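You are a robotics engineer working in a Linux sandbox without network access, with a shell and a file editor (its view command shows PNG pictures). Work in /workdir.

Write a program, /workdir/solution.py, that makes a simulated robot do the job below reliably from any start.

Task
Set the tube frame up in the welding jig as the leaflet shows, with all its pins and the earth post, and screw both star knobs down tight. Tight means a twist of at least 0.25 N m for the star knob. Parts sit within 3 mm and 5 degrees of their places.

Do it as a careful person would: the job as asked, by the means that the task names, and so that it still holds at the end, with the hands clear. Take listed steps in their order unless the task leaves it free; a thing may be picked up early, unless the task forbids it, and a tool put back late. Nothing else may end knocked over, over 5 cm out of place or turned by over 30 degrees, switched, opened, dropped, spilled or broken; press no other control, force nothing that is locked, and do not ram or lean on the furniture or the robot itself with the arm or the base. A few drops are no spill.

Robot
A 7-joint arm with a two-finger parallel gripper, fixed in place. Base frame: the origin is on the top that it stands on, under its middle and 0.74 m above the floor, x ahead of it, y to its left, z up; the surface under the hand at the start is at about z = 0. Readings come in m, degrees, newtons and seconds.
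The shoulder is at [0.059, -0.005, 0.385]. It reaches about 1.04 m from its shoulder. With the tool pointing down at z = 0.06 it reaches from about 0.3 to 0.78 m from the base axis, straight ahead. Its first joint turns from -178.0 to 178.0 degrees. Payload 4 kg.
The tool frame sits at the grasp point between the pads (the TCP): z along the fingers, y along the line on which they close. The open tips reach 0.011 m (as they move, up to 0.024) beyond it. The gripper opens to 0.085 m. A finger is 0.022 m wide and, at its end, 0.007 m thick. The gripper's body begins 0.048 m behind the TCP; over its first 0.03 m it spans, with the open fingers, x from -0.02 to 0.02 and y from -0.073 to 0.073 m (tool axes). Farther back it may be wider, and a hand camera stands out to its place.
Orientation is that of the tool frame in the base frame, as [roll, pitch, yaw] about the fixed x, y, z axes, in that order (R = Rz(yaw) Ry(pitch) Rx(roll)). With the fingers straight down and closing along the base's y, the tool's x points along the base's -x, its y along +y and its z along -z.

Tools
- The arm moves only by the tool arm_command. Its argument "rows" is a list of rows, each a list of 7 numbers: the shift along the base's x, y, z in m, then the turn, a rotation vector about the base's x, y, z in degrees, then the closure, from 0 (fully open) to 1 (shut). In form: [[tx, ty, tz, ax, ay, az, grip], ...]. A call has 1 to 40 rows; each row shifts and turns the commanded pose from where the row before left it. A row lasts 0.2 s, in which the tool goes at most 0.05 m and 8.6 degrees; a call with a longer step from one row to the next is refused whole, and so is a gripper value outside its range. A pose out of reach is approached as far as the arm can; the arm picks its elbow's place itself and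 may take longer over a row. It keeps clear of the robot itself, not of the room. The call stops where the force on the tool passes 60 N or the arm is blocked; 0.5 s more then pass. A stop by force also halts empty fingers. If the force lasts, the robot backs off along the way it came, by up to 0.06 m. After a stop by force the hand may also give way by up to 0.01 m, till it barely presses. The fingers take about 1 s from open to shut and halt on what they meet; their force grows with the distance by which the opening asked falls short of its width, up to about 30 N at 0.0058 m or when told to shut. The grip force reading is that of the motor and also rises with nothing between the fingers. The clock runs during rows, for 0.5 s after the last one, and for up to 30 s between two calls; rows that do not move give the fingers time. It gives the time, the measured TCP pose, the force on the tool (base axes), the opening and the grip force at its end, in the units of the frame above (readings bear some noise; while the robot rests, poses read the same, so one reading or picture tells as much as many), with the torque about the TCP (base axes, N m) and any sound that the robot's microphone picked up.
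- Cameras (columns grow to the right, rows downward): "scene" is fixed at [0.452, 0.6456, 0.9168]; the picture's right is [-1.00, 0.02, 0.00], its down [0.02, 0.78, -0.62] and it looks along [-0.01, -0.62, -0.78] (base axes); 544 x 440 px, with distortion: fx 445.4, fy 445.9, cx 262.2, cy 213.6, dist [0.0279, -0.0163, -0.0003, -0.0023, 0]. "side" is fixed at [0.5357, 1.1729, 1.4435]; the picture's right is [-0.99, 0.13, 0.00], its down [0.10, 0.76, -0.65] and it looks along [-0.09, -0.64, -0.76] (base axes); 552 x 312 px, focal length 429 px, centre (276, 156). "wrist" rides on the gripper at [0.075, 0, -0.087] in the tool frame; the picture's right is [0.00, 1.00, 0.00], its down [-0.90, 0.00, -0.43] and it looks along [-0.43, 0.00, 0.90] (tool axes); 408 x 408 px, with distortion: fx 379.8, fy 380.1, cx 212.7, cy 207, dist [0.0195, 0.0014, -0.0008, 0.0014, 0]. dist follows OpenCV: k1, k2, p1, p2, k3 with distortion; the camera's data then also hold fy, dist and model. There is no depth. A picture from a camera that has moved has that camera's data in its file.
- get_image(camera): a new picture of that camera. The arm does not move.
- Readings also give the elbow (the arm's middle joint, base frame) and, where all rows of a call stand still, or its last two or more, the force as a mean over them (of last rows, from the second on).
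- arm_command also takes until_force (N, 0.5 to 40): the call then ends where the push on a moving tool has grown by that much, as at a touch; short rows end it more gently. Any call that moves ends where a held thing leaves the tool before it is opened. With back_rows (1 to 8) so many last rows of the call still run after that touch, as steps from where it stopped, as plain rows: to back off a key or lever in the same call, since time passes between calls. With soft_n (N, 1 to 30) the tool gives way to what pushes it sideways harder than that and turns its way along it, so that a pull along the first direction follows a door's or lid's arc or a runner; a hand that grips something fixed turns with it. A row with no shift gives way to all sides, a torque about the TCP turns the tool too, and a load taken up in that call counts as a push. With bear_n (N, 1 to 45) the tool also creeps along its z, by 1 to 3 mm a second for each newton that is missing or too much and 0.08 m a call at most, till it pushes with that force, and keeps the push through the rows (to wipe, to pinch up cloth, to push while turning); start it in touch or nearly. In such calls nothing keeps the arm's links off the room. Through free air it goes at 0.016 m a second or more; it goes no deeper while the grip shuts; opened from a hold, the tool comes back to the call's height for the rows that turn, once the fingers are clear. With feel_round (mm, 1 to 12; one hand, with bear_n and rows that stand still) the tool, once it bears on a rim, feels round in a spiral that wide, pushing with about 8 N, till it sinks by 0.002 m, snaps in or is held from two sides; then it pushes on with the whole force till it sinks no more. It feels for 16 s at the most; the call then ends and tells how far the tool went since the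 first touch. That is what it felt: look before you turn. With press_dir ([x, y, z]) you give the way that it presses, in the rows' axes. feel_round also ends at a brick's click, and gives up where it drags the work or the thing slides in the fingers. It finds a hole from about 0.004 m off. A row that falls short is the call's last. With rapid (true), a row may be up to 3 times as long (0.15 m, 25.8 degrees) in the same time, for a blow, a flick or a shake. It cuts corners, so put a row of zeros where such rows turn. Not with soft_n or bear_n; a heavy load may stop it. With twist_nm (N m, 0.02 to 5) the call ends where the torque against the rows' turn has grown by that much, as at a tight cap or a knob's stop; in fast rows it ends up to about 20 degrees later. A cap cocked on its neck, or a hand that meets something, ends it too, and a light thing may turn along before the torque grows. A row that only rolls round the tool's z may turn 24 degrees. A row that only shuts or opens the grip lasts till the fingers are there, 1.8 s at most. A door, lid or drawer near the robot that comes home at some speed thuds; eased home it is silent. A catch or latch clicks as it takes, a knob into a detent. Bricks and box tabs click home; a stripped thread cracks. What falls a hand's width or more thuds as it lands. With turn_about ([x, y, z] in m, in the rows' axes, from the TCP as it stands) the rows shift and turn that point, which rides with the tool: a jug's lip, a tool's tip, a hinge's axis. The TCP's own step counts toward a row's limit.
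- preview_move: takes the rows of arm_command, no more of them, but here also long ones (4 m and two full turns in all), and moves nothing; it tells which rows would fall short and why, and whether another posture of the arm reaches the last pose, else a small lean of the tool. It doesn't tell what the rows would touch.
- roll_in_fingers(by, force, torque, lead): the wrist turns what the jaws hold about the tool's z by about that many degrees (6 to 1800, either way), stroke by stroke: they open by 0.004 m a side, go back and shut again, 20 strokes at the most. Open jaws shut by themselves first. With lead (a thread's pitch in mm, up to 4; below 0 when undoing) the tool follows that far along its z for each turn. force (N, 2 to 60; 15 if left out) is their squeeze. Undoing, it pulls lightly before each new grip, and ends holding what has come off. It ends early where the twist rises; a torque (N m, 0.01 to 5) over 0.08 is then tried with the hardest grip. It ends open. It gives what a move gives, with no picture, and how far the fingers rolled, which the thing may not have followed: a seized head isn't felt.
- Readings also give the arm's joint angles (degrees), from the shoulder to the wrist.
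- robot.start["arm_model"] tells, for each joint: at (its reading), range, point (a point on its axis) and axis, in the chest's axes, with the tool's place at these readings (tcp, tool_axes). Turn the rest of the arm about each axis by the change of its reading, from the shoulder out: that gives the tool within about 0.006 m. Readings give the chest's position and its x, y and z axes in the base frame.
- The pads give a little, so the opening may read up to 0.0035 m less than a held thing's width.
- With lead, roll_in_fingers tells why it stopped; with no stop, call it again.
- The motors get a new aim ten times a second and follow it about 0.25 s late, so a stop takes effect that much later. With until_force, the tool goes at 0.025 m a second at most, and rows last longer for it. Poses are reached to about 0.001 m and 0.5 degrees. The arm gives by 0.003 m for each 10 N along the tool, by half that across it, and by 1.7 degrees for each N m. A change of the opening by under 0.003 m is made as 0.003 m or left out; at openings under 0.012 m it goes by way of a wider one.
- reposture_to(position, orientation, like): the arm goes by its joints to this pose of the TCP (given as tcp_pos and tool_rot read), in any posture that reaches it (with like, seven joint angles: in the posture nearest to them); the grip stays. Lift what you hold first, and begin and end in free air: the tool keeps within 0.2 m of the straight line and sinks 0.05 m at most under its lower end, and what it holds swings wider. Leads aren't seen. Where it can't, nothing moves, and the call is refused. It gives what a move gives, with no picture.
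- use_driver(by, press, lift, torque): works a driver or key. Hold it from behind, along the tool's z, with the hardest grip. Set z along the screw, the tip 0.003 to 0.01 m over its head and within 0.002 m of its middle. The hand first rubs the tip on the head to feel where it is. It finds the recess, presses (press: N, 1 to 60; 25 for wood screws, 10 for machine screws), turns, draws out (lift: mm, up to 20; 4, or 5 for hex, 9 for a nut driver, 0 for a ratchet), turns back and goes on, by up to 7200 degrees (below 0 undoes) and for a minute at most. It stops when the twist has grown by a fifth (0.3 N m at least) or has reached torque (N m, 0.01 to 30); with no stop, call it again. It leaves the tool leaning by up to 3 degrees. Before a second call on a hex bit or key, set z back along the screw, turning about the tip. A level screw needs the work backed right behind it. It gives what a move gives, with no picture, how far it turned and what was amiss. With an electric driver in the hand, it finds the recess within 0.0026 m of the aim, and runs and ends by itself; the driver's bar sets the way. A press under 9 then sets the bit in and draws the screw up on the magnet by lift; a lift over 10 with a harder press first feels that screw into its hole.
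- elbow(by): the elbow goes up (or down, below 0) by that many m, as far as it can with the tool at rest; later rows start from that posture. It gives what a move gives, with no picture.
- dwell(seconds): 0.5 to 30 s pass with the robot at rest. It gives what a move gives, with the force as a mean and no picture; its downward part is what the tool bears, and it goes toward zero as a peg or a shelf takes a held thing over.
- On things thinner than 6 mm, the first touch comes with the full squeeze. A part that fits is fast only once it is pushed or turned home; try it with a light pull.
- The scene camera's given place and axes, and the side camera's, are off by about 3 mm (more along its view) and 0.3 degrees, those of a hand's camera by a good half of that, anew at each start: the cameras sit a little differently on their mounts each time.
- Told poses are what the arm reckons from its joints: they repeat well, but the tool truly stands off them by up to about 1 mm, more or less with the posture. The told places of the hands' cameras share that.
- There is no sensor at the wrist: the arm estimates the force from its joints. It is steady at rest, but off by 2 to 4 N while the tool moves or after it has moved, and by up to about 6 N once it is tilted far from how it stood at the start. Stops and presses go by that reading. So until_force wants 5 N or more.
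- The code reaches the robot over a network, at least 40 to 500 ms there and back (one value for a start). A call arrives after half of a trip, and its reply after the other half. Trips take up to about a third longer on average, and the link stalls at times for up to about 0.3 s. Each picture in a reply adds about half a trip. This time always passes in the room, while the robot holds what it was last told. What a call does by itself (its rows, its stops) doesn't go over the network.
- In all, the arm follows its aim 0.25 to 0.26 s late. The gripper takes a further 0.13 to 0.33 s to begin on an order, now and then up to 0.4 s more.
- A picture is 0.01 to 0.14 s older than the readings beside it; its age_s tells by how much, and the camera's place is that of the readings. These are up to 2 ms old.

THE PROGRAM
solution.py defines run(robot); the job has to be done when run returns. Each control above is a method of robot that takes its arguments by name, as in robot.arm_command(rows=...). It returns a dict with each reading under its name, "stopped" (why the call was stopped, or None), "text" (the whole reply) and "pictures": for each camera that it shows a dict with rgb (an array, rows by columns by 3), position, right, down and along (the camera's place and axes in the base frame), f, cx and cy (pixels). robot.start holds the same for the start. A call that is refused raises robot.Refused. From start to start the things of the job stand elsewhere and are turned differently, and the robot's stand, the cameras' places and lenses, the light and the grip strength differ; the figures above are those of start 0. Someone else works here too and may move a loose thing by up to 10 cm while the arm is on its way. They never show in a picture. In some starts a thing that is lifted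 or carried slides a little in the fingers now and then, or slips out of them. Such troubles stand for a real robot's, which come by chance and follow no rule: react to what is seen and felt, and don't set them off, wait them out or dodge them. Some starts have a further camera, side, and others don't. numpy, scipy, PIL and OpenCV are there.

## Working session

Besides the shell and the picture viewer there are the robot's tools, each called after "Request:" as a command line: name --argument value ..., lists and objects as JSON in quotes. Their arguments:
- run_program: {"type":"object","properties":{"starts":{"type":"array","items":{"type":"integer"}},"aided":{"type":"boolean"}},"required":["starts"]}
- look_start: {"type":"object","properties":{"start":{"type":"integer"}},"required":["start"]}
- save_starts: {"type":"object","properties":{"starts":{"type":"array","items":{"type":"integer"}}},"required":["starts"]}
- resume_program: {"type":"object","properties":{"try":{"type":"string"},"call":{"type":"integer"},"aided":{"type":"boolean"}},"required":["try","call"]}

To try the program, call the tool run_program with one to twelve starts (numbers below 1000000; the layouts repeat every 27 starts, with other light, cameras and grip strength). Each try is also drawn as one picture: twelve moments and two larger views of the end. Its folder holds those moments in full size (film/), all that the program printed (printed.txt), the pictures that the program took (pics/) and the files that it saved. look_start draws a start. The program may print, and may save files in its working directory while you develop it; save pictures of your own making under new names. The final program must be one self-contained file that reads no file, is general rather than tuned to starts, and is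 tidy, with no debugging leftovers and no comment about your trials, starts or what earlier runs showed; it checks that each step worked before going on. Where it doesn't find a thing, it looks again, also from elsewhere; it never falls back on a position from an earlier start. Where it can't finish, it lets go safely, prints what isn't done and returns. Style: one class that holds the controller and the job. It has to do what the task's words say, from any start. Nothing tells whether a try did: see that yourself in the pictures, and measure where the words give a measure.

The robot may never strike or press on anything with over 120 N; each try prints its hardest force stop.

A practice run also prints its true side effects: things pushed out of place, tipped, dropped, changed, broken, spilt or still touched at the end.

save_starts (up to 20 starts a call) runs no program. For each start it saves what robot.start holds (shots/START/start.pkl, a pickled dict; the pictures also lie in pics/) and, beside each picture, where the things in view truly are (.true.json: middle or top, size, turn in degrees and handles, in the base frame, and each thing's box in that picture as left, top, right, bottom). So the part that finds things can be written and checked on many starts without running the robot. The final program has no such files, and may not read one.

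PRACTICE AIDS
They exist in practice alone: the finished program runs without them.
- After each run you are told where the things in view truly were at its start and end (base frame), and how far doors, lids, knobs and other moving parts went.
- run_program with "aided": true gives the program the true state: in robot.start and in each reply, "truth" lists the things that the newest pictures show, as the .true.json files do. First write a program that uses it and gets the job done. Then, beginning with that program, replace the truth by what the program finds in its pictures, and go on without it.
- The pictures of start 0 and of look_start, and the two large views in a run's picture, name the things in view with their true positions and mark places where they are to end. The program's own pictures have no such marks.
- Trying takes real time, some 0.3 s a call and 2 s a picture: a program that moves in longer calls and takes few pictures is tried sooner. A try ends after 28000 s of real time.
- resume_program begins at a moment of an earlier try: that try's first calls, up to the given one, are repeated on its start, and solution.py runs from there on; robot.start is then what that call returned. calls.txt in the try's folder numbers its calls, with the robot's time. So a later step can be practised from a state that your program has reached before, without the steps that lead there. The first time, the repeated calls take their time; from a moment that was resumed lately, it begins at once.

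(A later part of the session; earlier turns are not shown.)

```bash
cd /workdir && cat src/f_find.py
```

```text
    # ------------------------------------------------------------------ finding things

    @staticmethod
    def tints(view):
        """For each pixel: log ratios of blue to red and of green to red, and the red itself."""
        red, green, blue = np.moveaxis(cv2.GaussianBlur(view.rgb, (0, 0), 0.6) + 8, -1, 0)
        return np.stack([np.log(blue / red), np.log(green / red), red], -1)

    def table_pixels(self, view, solids):
        """Which pixels of a view show the table's plane, with no finger or solid before it."""
        height, width = view.open.shape
        pixels = np.stack(np.meshgrid(np.arange(0.5, width, 2), np.arange(0.5, height, 2)), -1)
        points = self.cast(view, pixels, self.level + 0.001)
        bare = self.on_table(points) & ~self.hidden(points, view.camera[:3, 3], solids)
        bare = cv2.resize(bare.reshape(pixels.shape[:2]).astype(np.uint8), (width, height))
        return (cv2.erode(bare, np.ones((3, 3))) & view.open).astype(np.float32)

    def learn_wood(self, views):
        solids = self.obstacles()
        tints = np.vstack([self.tints(view)[self.table_pixels(view, solids) > 0] for view in views])
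        self.wood = np.median(tints[tints[:, 0] < np.percentile(tints[:, 0], 80)], 0)

    def classify(self, view):
        """For each pixel, from 0 to 1: how far it is neutral, blue, copper, and anything but wood."""
        if view.classes is None:
            cool, green, red = np.moveaxis(self.tints(view) - self.wood * (1, 1, 0), -1, 0)
            wood = (np.abs(cool) < 0.15) & (view.open > 0)
            shade = red / (np.median(red[wood]) if wood.mean() > 0.03 else self.wood[2])

            def ramp(values, zero, one):
                return ((values - zero) / (one - zero)).clip(0, 1)

            blue, copper = ramp(cool, 0.85, 1.15), ramp(-green, 0.13, 0.25)
            neutral = np.maximum(ramp(cool, 0.13, 0.33), ramp(shade, 0.4, 0.3)) * (1 - blue)
            view.classes = np.float32([neutral, blue, copper, np.max([neutral, blue, copper], 0)])
        return view.classes

    def section(self, views, masks, points, colour):
        """The views' evidence for a colour at points in space, from -1 (against) to 1."""
        total, weights = 0, 0
        for view, mask in zip(views, masks):
            pixels, rays = self.project(view, points), view.camera[:3, 3] - points
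            weight = self.sample(mask, pixels) * unit(rays)[..., 2] ** 8 * (0.4 / norm(rays)) ** 2
            total = total + weight * (2 * self.sample(self.classify(view)[colour], pixels) - 1)
            weights = weights + weight
        return ((total - 0.003) / (weights + 0.01)).astype(np.float32)

    def resting(self, kind, attitude):
        """A thing's pose in a level frame on the surface under its middle."""
        if kind not in ATTITUDES:
            return np.eye(4)
        pitch, (girth, height) = ATTITUDES[kind][attitude][0], PROFILES[kind].max(0)
        girth = STAR_STAND if kind == "knob" else girth
        return pose((0, 0, girth if attitude == "lying" else height / 2), pitch=pitch) @ pose((0, 0, -height / 2))

    def template(self, kind, attitude, yaw, step):
        """A kernel that is positive on what shows of a thing from above and negative round it."""
        if kind in ATTITUDES:
            half = np.array(ATTITUDES[kind][attitude][2:]) * MM
        else:
            half = BLOCKS[kind][:2] / 2
        cells = math.ceil((norm(half) + 6 * step) / step)
        points = np.stack(np.meshgrid(*[np.arange(-cells, cells + 1) * step] * 2), -1)
        x, y = np.moveaxis(points @ pose(yaw=yaw)[:2, :2], -1, 0)
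        beside, beyond = np.abs(y) - half[1], np.abs(x) - half[0]
        if kind == "rack":
            beside = beyond = norm(np.stack([x, y], -1)[:, :, None] - RACK_HOLES).min(-1) - HOLE_RADIUS + step
        elif kind in MITRED:
            beyond = (beyond + half[1] - y) / math.sqrt(2)
        elif half[0] == half[1]:
            beside = beyond = np.hypot(x, y) - half[0]
        outside = np.maximum(beside, beyond)
        band = (outside > 1.5 * step) & (outside < 5 * step)
        inside, ends = outside < 0, band & (beside < 0)
        rim = band / band.sum()
        if ends.any():
            rim = (rim + ends / ends.sum()) / 2
        return ((inside / inside.sum() - rim) / 2).astype(np.float32)

    def sightings(self, kind, views, masks, centre, span, count):
        """Likely poses of a kind of thing on the table near a place, with scores, the best first."""
        step = 0.002
        colour = {"bar": BLUE, "post": COPPER, "rack": FOREIGN}.get(kind, NEUTRAL)
        found = []
        for attitude in ATTITUDES.get(kind, ["upright"]):
            if kind in ATTITUDES:
                height, turns = ATTITUDES[kind][attitude][1] * MM, range(0, 180 if attitude == "lying" else 1, 15)
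            else:
                height, turns = BLOCKS[kind][2], range(0, 360 if kind in MITRED else 180, 3)
            points = self.grid(centre, -np.array(span), span, step, self.level + height)
            evidence = self.section(views, masks, points, colour)
            best, best_turn = np.full(evidence.shape, -9, np.float32), np.zeros(evidence.shape)
            for turn in turns:
                score = cv2.filter2D(evidence, -1, self.template(kind, attitude, turn, step),
                                     borderType=cv2.BORDER_CONSTANT)
                best_turn[score > best] = turn
                best = np.maximum(best, score)
            peaks = (best == cv2.dilate(best, np.ones((11, 11)))) & (best > 0.3)
            for index in np.argsort(-best[peaks])[:count]:
                place = points[peaks][index] - UP * height
                base = pose(place, bearing(centre[:, 0]) + best_turn[peaks][index])
                found.append(self.settle(kind, attitude, base, views))
                found[-1].score += best[peaks][index]
        return sorted(found, key=lambda sighting: -sighting.score)

    def settle(self, kind, attitude, base, views, solids=None):
        """Fits a thing that rests on a frame to the views that show it."""
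        solids = self.furniture() if solids is None else solids
        views = [view for view in views if self.in_sight(view, carry(base, self.skin(kind)), solids).any()]
        lying, best = attitude == "lying", None
        for turn, spin in itertools.product((0, 180)[:1 + lying], np.arange(4 if kind == "knob" else 1) * 90 / LOBES):
            rest = self.resting(kind, attitude) @ pose(yaw=spin)
            expected = base @ pose(yaw=turn) @ rest
            frame = self.best_shift(kind, expected, views, 0.006, 0.0012, solids)
            frame = self.fit(kind, frame, views, leeway(5, 5, 0, 0, 0, 8, invert(rest)), solids, expected=expected)
            edges = self.likeness(kind, frame, views, solids)[0]
            if best is None or edges > best.score:
                best = new_thing(kind, frame @ pose(yaw=-spin * lying), attitude, 0.0015, edges)
        return best

    def find_leaflet(self, views):
        """The leaflet's easel, by the white margin of its board, or None."""
        def margin(inset):
            foot, top = EASEL[[5, 4]] + np.outer((inset, -inset), unit(EASEL[4] - EASEL[5]))
            corners = np.c_[np.array([-1, 1, 1, -1]) * (EASEL_WIDTH / 2 - inset), [foot, foot, top, top]]
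            return np.vstack([np.linspace(a, b, 8, False) for a, b in zip(corners, np.roll(corners, -1, 0))])

        wood = self.wood[2] * math.exp(self.wood[0])
        papers = [np.float32((view.rgb[..., 2] / wood - 1.2).clip(0, 0.5) * 2 * view.open) for view in views]
        cells = self.grid(self.jig.pose, (-0.9, -0.7), (0.9, 0.7), 0.03, self.level).reshape(-1, 3)
        frames = np.array([pose(cell, bearing(cell - self.shoulder) - 90 + turn)
                           for cell in cells[self.on_table(cells)] for turn in range(-45, 46, 15)])
        for width, spread in ((0.03, 30), (0.014, 12), (0.004, 8)):
            def merit(trials):
                return (self.agreement(trials, margin(width), views, papers)
                        - self.agreement(trials, margin(-width), views, papers))

            frames = self.climb(merit, frames, (spread, spread, 0, 0, 0, spread / 4))
        frame = self.fit("leaflet", frames[0], views, leeway(5, 5, 0, 0, 0, 2), self.stand())
        edges = self.likeness("leaflet", frame, views, self.stand())[0]
        return new_thing("leaflet", frame, doubt=0.002, score=edges) if edges > 0.3 else None

    def overlap(self, thing, other):
        """Whether two things would take up the same room."""
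        if norm(thing.pose[:3, 3] - other.pose[:3, 3]) > 0.4:
            return False
        for a, b in ((thing, other), (other, thing)):
            skin = self.skin(a.kind)
            core = carry(a.pose, np.vstack([skin, (skin + skin.mean(0)) / 2]))
            if self.distance(core[None], np.zeros(len(core)), self.solids(b.kind, b.pose), False).min() < -0.003:
                return True
        return False

    def seat_in_rack(self, thing, views):
        """Refits a pin or post that was seen over one of the rack's holes as standing in it."""
        for rack in [other for other in self.things if other.kind == "rack"]:
            holes = carry(rack.pose, np.c_[RACK_HOLES, np.full(len(RACK_HOLES), BLOCKS["rack"][2] - SHANK)])
            apart = norm((holes - thing.pose[:3, 3])[:, :2])
            if thing.kind in ("pin", "post") and thing.attitude != "lying" and apart.min() < 0.008:
                blob = thing.score - self.likeness(thing.kind, thing.pose, views, self.furniture())[0]
                seated = self.settle(thing.kind, "upright", pose(holes[np.argmin(apart)]), views)
                seated.score, seated.racked = seated.score + blob, True
                return seated
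        return thing

    def take_stock(self, views, wanted, near=None, within=None):
        """Finds up to so many things of each kind on the table, apart from those already known."""
        if near is None:
            centre, span = self.jig.pose, np.abs(self.table[[3, 4], 3] + self.table[[3, 4], :3] @ self.jig.pose[:3, 3]) + 0.06
        else:
            centre, span = pose(near), np.full(2, within)
        masks = [self.table_pixels(view, self.furniture()) for view in views]
        found = [self.seat_in_rack(sighting, views) for kind, count in wanted.items()
                 for sighting in self.sightings(kind, views, masks, centre, span, count + 3)]
        taken = []
        for thing in sorted(found, key=lambda sighting: -sighting.score):
            others = [other for other in self.things + taken if not (thing.racked and other.kind == "rack")]
            room_for_more = sum(other.kind == thing.kind for other in taken) < wanted[thing.kind]
            sure = thing.score > (0.95 if thing.kind in ("pin", "knob", "long", "short", "cross") else 0.75)
            if sure and room_for_more and not any(self.overlap(thing, other) for other in others):
                taken.append(thing)
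        return taken

    def look_round(self, poses):
        views = []
        for tools in poses:
            try:
                views.append(self.look_from(tools))
            except Setback:
                continue
        return views

    def find_jig(self):
        """Looks for the jig in front of the robot, then to either side."""
        views = []
        for side in (0, 35, -35, 70, -70):
            target = self.shoulder * (1, 1, 0) + heading(side) * 0.3
            views += self.look_round([[self.camera_at(target, 0.48, side, 12)]])
            found = self.spot_jig(views) if views else None
            if found is not None:
                self.jig = new_thing("jig", found)
                return views
        raise Setback("the jig was not found")

    def survey(self):
        """Finds the jig, the table, the leaflet, the rack and the parts."""
        views = self.find_jig()
        scene = self.make_view(self.robot.start["pictures"]["scene"], False)
        self.table = self.find_table([scene] + views)
        behind = new_thing("unseen", shifted(self.jig.pose, -UP * JIG_SIZE[2]))
        self.things = [self.jig, behind]
        views += self.look_round(self.survey_poses(views))
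        self.things = [self.jig]
        self.calibrate(views)
        self.learn_wood(views)
        self.things.append(self.find_leaflet(views) or behind)
        middle = self.jig.pose[:3, 3]
        out = bearing(middle - self.shoulder)
        slanted = self.look_round([[self.camera_at(middle + heading(out) * 0.04, 0.26, out + side + more, 27)
                                    for more in (0, -side / 4)] for side in (110, 0, -110)])
        views += slanted
        self.calibrate(views)
        self.things += self.take_stock(views, {"rack": 1})
        self.things += self.take_stock(views, PARTS)
        plate = self.grid(self.jig.pose, -JIG_SIZE / 2, JIG_SIZE / 2, 0.024, middle[2])
        for _ in range(2):
            tools = self.vantages(middle, 0.43, (22, 28, 14), unlike=self.references)[:16]
            unseen = [round(1 - self.in_sight(self.foresee(tool), plate).mean(), 2) for tool in tools]
            self.references.append(self.look_from([tools[index] for index in np.argsort(unseen, kind="stable")]))

    def relocate(self, thing, view):
        """Refits a part to a close view. Tells whether it lies as it was thought to.

        A part that was just found anew at a place in doubt gets the benefit of that doubt.
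        """
        before, base, skin = thing.pose, self.base_of(thing), self.skin(thing.kind)
        seen = self.settle(thing.kind, thing.attitude, base, [view])
        if thing.kind in PROFILES and thing.attitude != "lying" and not thing.astray:
            flipped = self.settle(thing.kind, "inverted" if thing.attitude == "upright" else "upright", base, [view])
            if flipped.score > max(seen.score + 0.03, 0.3):
                thing.pose, thing.attitude = flipped.pose, flipped.attitude
                return False
        if seen.score < (0.42 if thing.kind in BLOCKS else 0.26):
            in_doubt, self.in_doubt = self.in_doubt, before[:3, 3]
            if norm(in_doubt - before[:3, 3]) > 0.004:
                raise Setback("it is no longer where it was")
            return True
        if thing.kind in PROFILES and thing.attitude != "lying":
            spin = bearing((invert(before) @ seen.pose)[:, 0])
            seen.pose = seen.pose @ pose(yaw=wrap(spin * LOBES) / LOBES * (thing.kind == "knob") - spin)
        thing.pose, thing.doubt = seen.pose, 0.0005
        return norm(carry(thing.pose, skin) - carry(before, skin)).max() < 0.004

    def missing(self, counts):
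        """How many things of each kind are not accounted for."""
        known = [thing.kind for thing in self.things + [self.held] if thing]
        return {kind: count - known.count(kind) for kind, count in counts.items() if count > known.count(kind)}

    def review(self, views):
        """Replaces what is known of the loose things in full view by what the views show."""
        solids = self.furniture()

        def shown(thing):
            top = carry(thing.pose, self.skin(thing.kind)) * (1, 1, 0) + UP * (self.level + 0.025)
            return any(self.in_sight(view, top, solids).all() for view in views)

        self.things = [thing for thing in self.things
                       if thing.seat or thing.astray or thing.kind not in (*PARTS, "rack") or not shown(thing)]
        for counts in ({"rack": 1}, PARTS):
            self.things += self.take_stock(views, self.missing(counts))

    def look_again(self, place):
        """Looks down on a place from two directions and updates what is known of the things there."""
        target, views = np.array([*place[:2], self.level + 0.02]), []
        for distance in (0.44, 0.36, 0.3):
            if len(views) < 2:
                views += self.look_round([self.vantages(target, distance, without=self.things, unlike=views)])
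        self.review(views)
        return views
```

```bash
cd /workdir && cat src/g_plan.py
```

```text
    # ------------------------------------------------------------------ planning

    def base_of(self, thing):
        """The level frame under the middle of a resting thing."""
        return thing.pose @ invert(self.resting(thing.kind, thing.attitude))

    @staticmethod
    def likewise(kind, attitude):
        """The turns about the vertical after which a resting part is the same to the fingers."""
        if kind in MITRED or attitude == "lying":
            return [0]
        if kind == "knob":
            return np.arange(LOBES) * 360 / LOBES
        return range(0, 360, 15 if kind in PROFILES else 180)

    @staticmethod
    def spins(kind, attitude):
        """The turns about its own axis with which a part may be set down."""
        return range(0, 360, 15) if kind in PROFILES and attitude != "lying" else [0]

    def grip_pose(self, width, low, yaw, tilt):
        """The tool's pose over a part's base; a tilt above 0 raises the camera's side."""
        corner = -np.clip(tilt / 5, -9, 9) * MM
        rise = (0.011 - abs(corner)) * math.sin(math.radians(abs(tilt)))
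        return pose((0, 0, low + rise), yaw, -tilt, 180) @ pose((-corner, 0, -self.tip_reach(width)))

    def grips(self, kind, attitude):
        """Ways to grip a resting part, the liked ones first. A lying one may be taken by its ends."""
        if (kind, attitude) in self.known:
            return self.known[kind, attitude]
        width, places, lows = GRIPS[kind, attitude]
        holds = [(0.25 * ((rank + 1) // 2) + 0.8 * depth, width * MM, place, 0, low, yaw)
                 for (rank, place), (depth, low), yaw in itertools.product(enumerate(places), enumerate(lows), (0, 180))]
        if attitude == "lying":
            holds += [(1.5 + abs(aside) / 10, PROFILES[kind][-1, 1], 0, aside, 7, yaw)
                      for aside in (0, 5, -5) for yaw in (90, 270)]
        own, found = self.solids(kind, self.resting(kind, attitude)), []
        for (cost, width, place, aside, low, yaw), tilt in itertools.product(holds, TILTS):
            tool = pose((place * MM, aside * MM)) @ self.grip_pose(width, low * MM, yaw, tilt)
            body = self.hand_balls(width + 0.008)
            end_unseen = kind in ("short", "cross") and place * tool[0, 0] <= 0
            cost += (tilt / 22) ** 2 + 0.3 * (tilt != 0) + 0.01 * max(-tilt, 0) + end_unseen
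            if abs(tilt) < 20 or self.clearance(tool, body[body[:, 3] > 0], own, False)[0] > 0:
                found.append(Record(cost=cost, width=width, tool=tool, place=place, yaw=yaw, tilt=tilt))
        self.known[kind, attitude] = sorted(found, key=lambda grip: grip.cost)
        return self.known[kind, attitude]

    def strain(self, *tools):
        """How awkward the arm is at the worst of some tool poses."""
        worst = 0
        for tool in tools:
            key = tool.round(3).tobytes()
            if key not in self.known and worst < np.inf:
                self.known[key] = min(self.easiest(tool)[1], default=np.inf)
            worst = max(worst, self.known.get(key, np.inf))
        return worst

    def way_in(self, tools, costs, width, margins, solids, bound=np.inf, plumb=True):
        """The cheapest of some tool poses that the hand can come to, straight down or along its fingers.

        Returns its cost, its index and the opening that there is room for, or None.
        """
        tools, costs = np.array(tools), np.array(costs, float)
        paths = np.repeat(tools[:, None], 7, 1)
        backs = np.tile(UP, (len(tools), 1)) if plumb else -tools[:, :3, 2]
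        paths[..., :3, 3] += backs[:, None] * HOVER * np.array([0, 0.08, 0.18, 0.3, 0.47, 0.7, 1])[:, None]
        options = np.nonzero(self.in_reach(paths).all(1) & (costs < bound))[0]
        if len(options):
            options = options[self.clearance(tools[options], self.hand_balls(width), []) > 0.001]
        hands, best = [self.hand_balls(width + 2 * margin * MM) for margin in margins], None
        if len(options):
            options = options[self.clearance(tools[options], hands[-1], solids, False) > -0.003]
        for index in options:
            if costs[index] >= bound:
                continue
            cost = costs[index] + self.strain(*paths[index, ::6]) / 2
            for rank, margin in enumerate(margins):
                if cost + 0.3 * rank ** 1.5 < bound:
                    room = self.clearance(paths[index], hands[rank], solids, False).min()
                    total = cost + 0.3 * rank ** 1.5 + 300 * max(0, 0.006 - room)
                    if room > 0.0005 and total < bound:
                        best, bound = Record(cost=total, index=index, opening=width + 2 * margin * MM), total
        return best

    def way_out(self, thing, tool, width):
        """Tool poses that take a gripped part up from where it rests, round any overhang, or None."""
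        rack = [other for other in self.things if thing.racked and other.kind == "rack"]
        solids = self.obstacles([thing] + rack, False)
        balls = np.vstack([self.hand_balls(width), self.load_balls(thing.kind, invert(tool) @ thing.pose)])
        first, back = UP * (SHANK + 0.003 if thing.racked else 0.003), -0.06 * tool[:3, 2]
        outward = bearing(thing.pose[:3, 3] - self.shoulder)
        ways = [[], [first, first + back]]
        ways += [[first + UP * rise, first + UP * rise + heading(outward + side) * length]
                 for length in (0.03, 0.06, 0.09, 0.12) for rise in (0.029, 0.001) for side in (0, 30, -30, 60, -60, 90, -90)]
        for way in ways:
            corners = [UP * 0.003, *way, (way or [UP])[-1] * (1, 1, 0) + UP * HOVER]
            path = [shifted(tool, shift) for a, b in itertools.pairwise(corners) for shift in np.linspace(a, b, 14 // len(corners) + 4)]
            if self.in_reach(path).all():
                room = self.clearance(path, balls, solids, False)
                if room.min() >= min(room[0] - 0.0005, 0.005) and self.strain(path[-1]) < np.inf:
                    return [shifted(tool, shift) for shift in corners[1:]]
        return None

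    def plan_pick(self, thing, grip):
        """The best way to come to a grip on a part and to lift it, or None."""
        key = thing.pose.tobytes(), grip.tool.tobytes()
        if key not in self.picks:
            tools = [self.base_of(thing) @ pose(yaw=turn) @ grip.tool for turn in self.likewise(thing.kind, thing.attitude)]
            pick = self.way_in(tools, [grip.cost] * len(tools), grip.width, (9, 6, 4, 2.5), self.obstacles([thing]), plumb=False)
            if pick is not None:
                pick.tool = tools[pick.index]
                pick.lift = self.way_out(thing, pick.tool, grip.width)
            self.picks[key] = pick if pick and pick.lift else None
        return self.picks[key]

    def plan_move(self, thing, goals, bound=np.inf, fits=lambda grip: True):
        """The cheapest way to bring a part to one of some goals, given as cost and pose, or None."""
        solids, rest, best = self.obstacles([thing]), self.resting(thing.kind, thing.attitude), None
        extras, frames = [np.array(column) for column in zip(*goals)]
        for grip in filter(fits, self.grips(thing.kind, thing.attitude)):
            if grip.cost >= bound:
                break
            in_hand = invert(grip.tool) @ rest
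            tools = frames @ invert(in_hand)
            if self.clearance(tools, self.hand_balls(grip.width), []).max() <= 0.001:
                continue
            pick = self.plan_pick(thing, grip)
            place = pick and self.way_in(tools, pick.cost + extras, grip.width, (4, 2.5), solids, bound)
            if place:
                bound = place.cost
                best = Record(cost=bound, thing=thing, tool=pick.tool, width=grip.width, opening=pick.opening, lift=pick.lift,
                              in_hand=in_hand, goal=frames[place.index], release=place.opening, seat=None, slide=None)
        return best

    def plan_stroke(self, seated):
        """The longest stroke that the arm can turn a seated knob by: first pose, angle, hand's tilt."""
        width, _, (low,) = GRIPS["knob", "upright"]
        balls, solids = self.hand_balls((width + 12) * MM), self.obstacles()
        outward = bearing(seated[:3, 3] - self.shoulder)
        for (lobes, tilt), middle in itertools.product(((5, 0), (3, 0), (2, -10), (2, -17), (1, -17)), (0, 40, -40)):
            sweep, grip = lobes * 360 / LOBES, self.grip_pose(width * MM, low * MM, 0, tilt)
            knobs = [pose(seated[:3, 3], outward + middle + turn)
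                     for turn in np.linspace(sweep / 2, -sweep / 2, 3 * lobes + 1)]
            tools = [knob @ grip for knob in knobs]
            if self.strain(*tools, shifted(tools[0], UP * HOVER)) < np.inf and self.clearance(tools, balls, solids).min() > 0.003:
                return knobs[0], sweep, tilt
        raise Setback("there is no room to turn it")

    def plan_seating(self, thing, seat, bound=np.inf):
        """A way to bring a part straight to its seat. A pin may be let go a little above it."""
        if thing.attitude != "upright":
            return None
        seated, sweep = self.jig.pose @ seat.pose, None
        if thing.kind == "knob":
            first, sweep, tilt = self.plan_stroke(seated)
            plan = self.plan_move(thing, [(0, first)], bound, lambda grip: (grip.yaw, grip.tilt) == (0, tilt))
        elif thing.kind in PROFILES:
            plan = self.plan_move(thing, [(0.4 * drop, shifted(seated @ pose(yaw=turn), UP * drop * MM))
                                          for drop in (0, 3, 6, 9) for turn in range(0, 360, 15)], bound)
        else:
            goals = [(0, seated @ pose(yaw=turn)) for turn in self.likewise(thing.kind, "upright")]
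            plan = self.plan_move(thing, goals, bound, lambda grip: thing.kind != "bar" or grip.place == 0)
        if plan is not None:
            plan.seat, plan.attitude, plan.sweep = seat, "upright", sweep
        return plan

    def free_spots(self, thing, attitude):
        """The part as it might rest at clear, handy spots of the table, the best first."""
        cells = self.grid(self.jig.pose, (-0.9, -0.7), (0.9, 0.7), 0.03, self.level).reshape(-1, 3)
        reach = norm((cells - self.shoulder)[:, :2])
        cells = cells[self.on_table(cells, 0.07) & (reach > 0.3) & (reach < 0.66)]
        solids, skin = self.obstacles([thing]), self.skin(thing.kind)
        rest = self.resting(thing.kind, attitude)
        found = []
        for turn in (0, 45, -45, 90, -90, 180) if attitude == "lying" or thing.kind in BLOCKS else (0,):
            frames = np.array([pose(cell, bearing(cell - self.shoulder) + 180 + turn) @ rest for cell in cells])
            balls = np.vstack([np.c_[skin[::3], np.zeros(len(skin[::3]))], (*skin.mean(0), 0.05)])
            room = np.min([self.clearance(frames + pose(UP * rise) - np.eye(4), balls, solids, False)
                           for rise in (0, 0.06)], 0)
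            costs = 40 * (0.05 - room) + 3 * norm(cells - thing.pose[:3, 3]) + abs(turn) / 200
            found += [(cost, frame) for cost, frame in zip(costs[room > 0], frames[room > 0])]
        spots = []
        for _, frame in sorted(found, key=lambda entry: entry[0]):
            if sum(norm(frame[:3, 3] - spot.pose[:3, 3]) < 0.09 for spot in spots) < 2 and len(spots) < 14:
                spots.append(Record(**{**vars(thing), "attitude": attitude, "pose": frame, "racked": False, "astray": False}))
        return spots

    def plan_shift(self, thing, attitude, seat=None, depth=3):
        """A way to set a part down on the table; with a seat, so that it can be taken on from there."""
        if not any(self.plan_pick(thing, grip) for grip in self.grips(thing.kind, thing.attitude)):
            return None
        for spot in self.free_spots(thing, attitude):
            plan = self.plan_move(thing, [(0, spot.pose @ pose(yaw=turn)) for turn in self.spins(thing.kind, attitude)])
            if plan is None:
                continue
            plan.attitude = attitude
            if seat is None:
                return plan
            known = self.things
            self.things = [spot if other is thing else other for other in known]
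            onward = self.plan_seating(spot, seat) or self.plan_turning(spot, seat, depth - 1)
            self.things = known
            if onward is not None:
                plan.cost += onward.cost + 2
                return plan
        return None

    def plan_turning(self, thing, seat, depth=2):
        """A way to bring a part a quarter turn nearer to upright."""
        if thing.attitude == "upright" or depth < 1:
            return None
        return self.plan_shift(thing, "upright" if thing.attitude == "lying" else "lying", seat, depth)

    def plan_clearing(self, thing):
        """A way to move the nearest loose part that crowds a part."""
        points = carry(thing.pose, self.skin(thing.kind))[None]
        others = [other for other in self.things if other.kind in PARTS and other.seat is None and other is not thing]
        gaps = [self.distance(points, np.zeros(points.shape[1]), self.solids(other.kind, other.pose), False).min()
                for other in others]
        plans = (self.plan_shift(others[index], others[index].attitude) for index in np.argsort(gaps) if gaps[index] < 0.045)
        return next(filter(None, plans), None)

    def plan_drag(self, thing):
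        """A way to draw a part with a flat top out of a tight place, under the shut finger tips."""
        if thing.kind in ("pin", "post") or thing.attitude != "upright":
            return None
        solids, load, slides = self.obstacles([thing], False), self.load_balls(thing.kind, np.eye(4)), []
        for length, side in itertools.product((0.01, 0.02, 0.03, 0.05, 0.08, 0.12), range(0, 360, 15)):
            path = [shifted(thing.pose, shift) for shift in np.linspace(0, heading(side) * length, 6)]
            room = self.clearance(path, load, solids, False)
            if room.min() > room[0] - 0.0005 and room[-1] > room[0] + 0.005:
                slides.append((min(room[-1], 0.035) - length / 20, heading(side) * length))
        for _, slide in sorted(slides, key=lambda entry: -entry[0])[:12]:
            for tilt, yaw in itertools.product(TILTS[:9], range(0, 360, 45)):
                tool = thing.pose @ self.grip_pose(0, load[:, 2].max(), yaw, tilt)
                path = [shifted(tool, slide * share + UP * rise) for share in (0, 0.5, 1) for rise in (0, 0.03, HOVER)]
                if self.clearance(path, self.hand_balls(0), solids).min() > 0.002 and self.strain(*path[::2]) < 6:
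                    return Record(cost=0, thing=thing, tool=tool, opening=0.02, lift=[], seat=None, slide=slide)
        return None

    def plan(self, seat):
        """The best next move towards a seat: a part straight there or to the table, or making room."""
        parts = [thing for thing in self.things if thing.kind == seat.kind and thing.seat is None]
        parts = [part for part in parts if part.astray] or parts
        self.picks, best = {}, None
        for part in sorted(parts, key=lambda part: norm(part.pose[:3, 3] - self.jig.pose[:3, 3])):
            if best is None or best.cost > 1.5:
                best = self.plan_seating(part, seat, best.cost - 0.2 if best else 12) or best
        for part in parts:
            if best is None or best.cost > 4 and best.seat:
                other = self.plan_turning(part, seat) or self.plan_shift(part, part.attitude, seat)
                if other is not None and (best is None or other.cost < best.cost):
                    best = other
        for part in parts:
            best = best or self.plan_clearing(part) or self.plan_drag(part)
        if best is None:
            raise Setback("found no way to grip it" if parts else "it was not found")
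        return best
```

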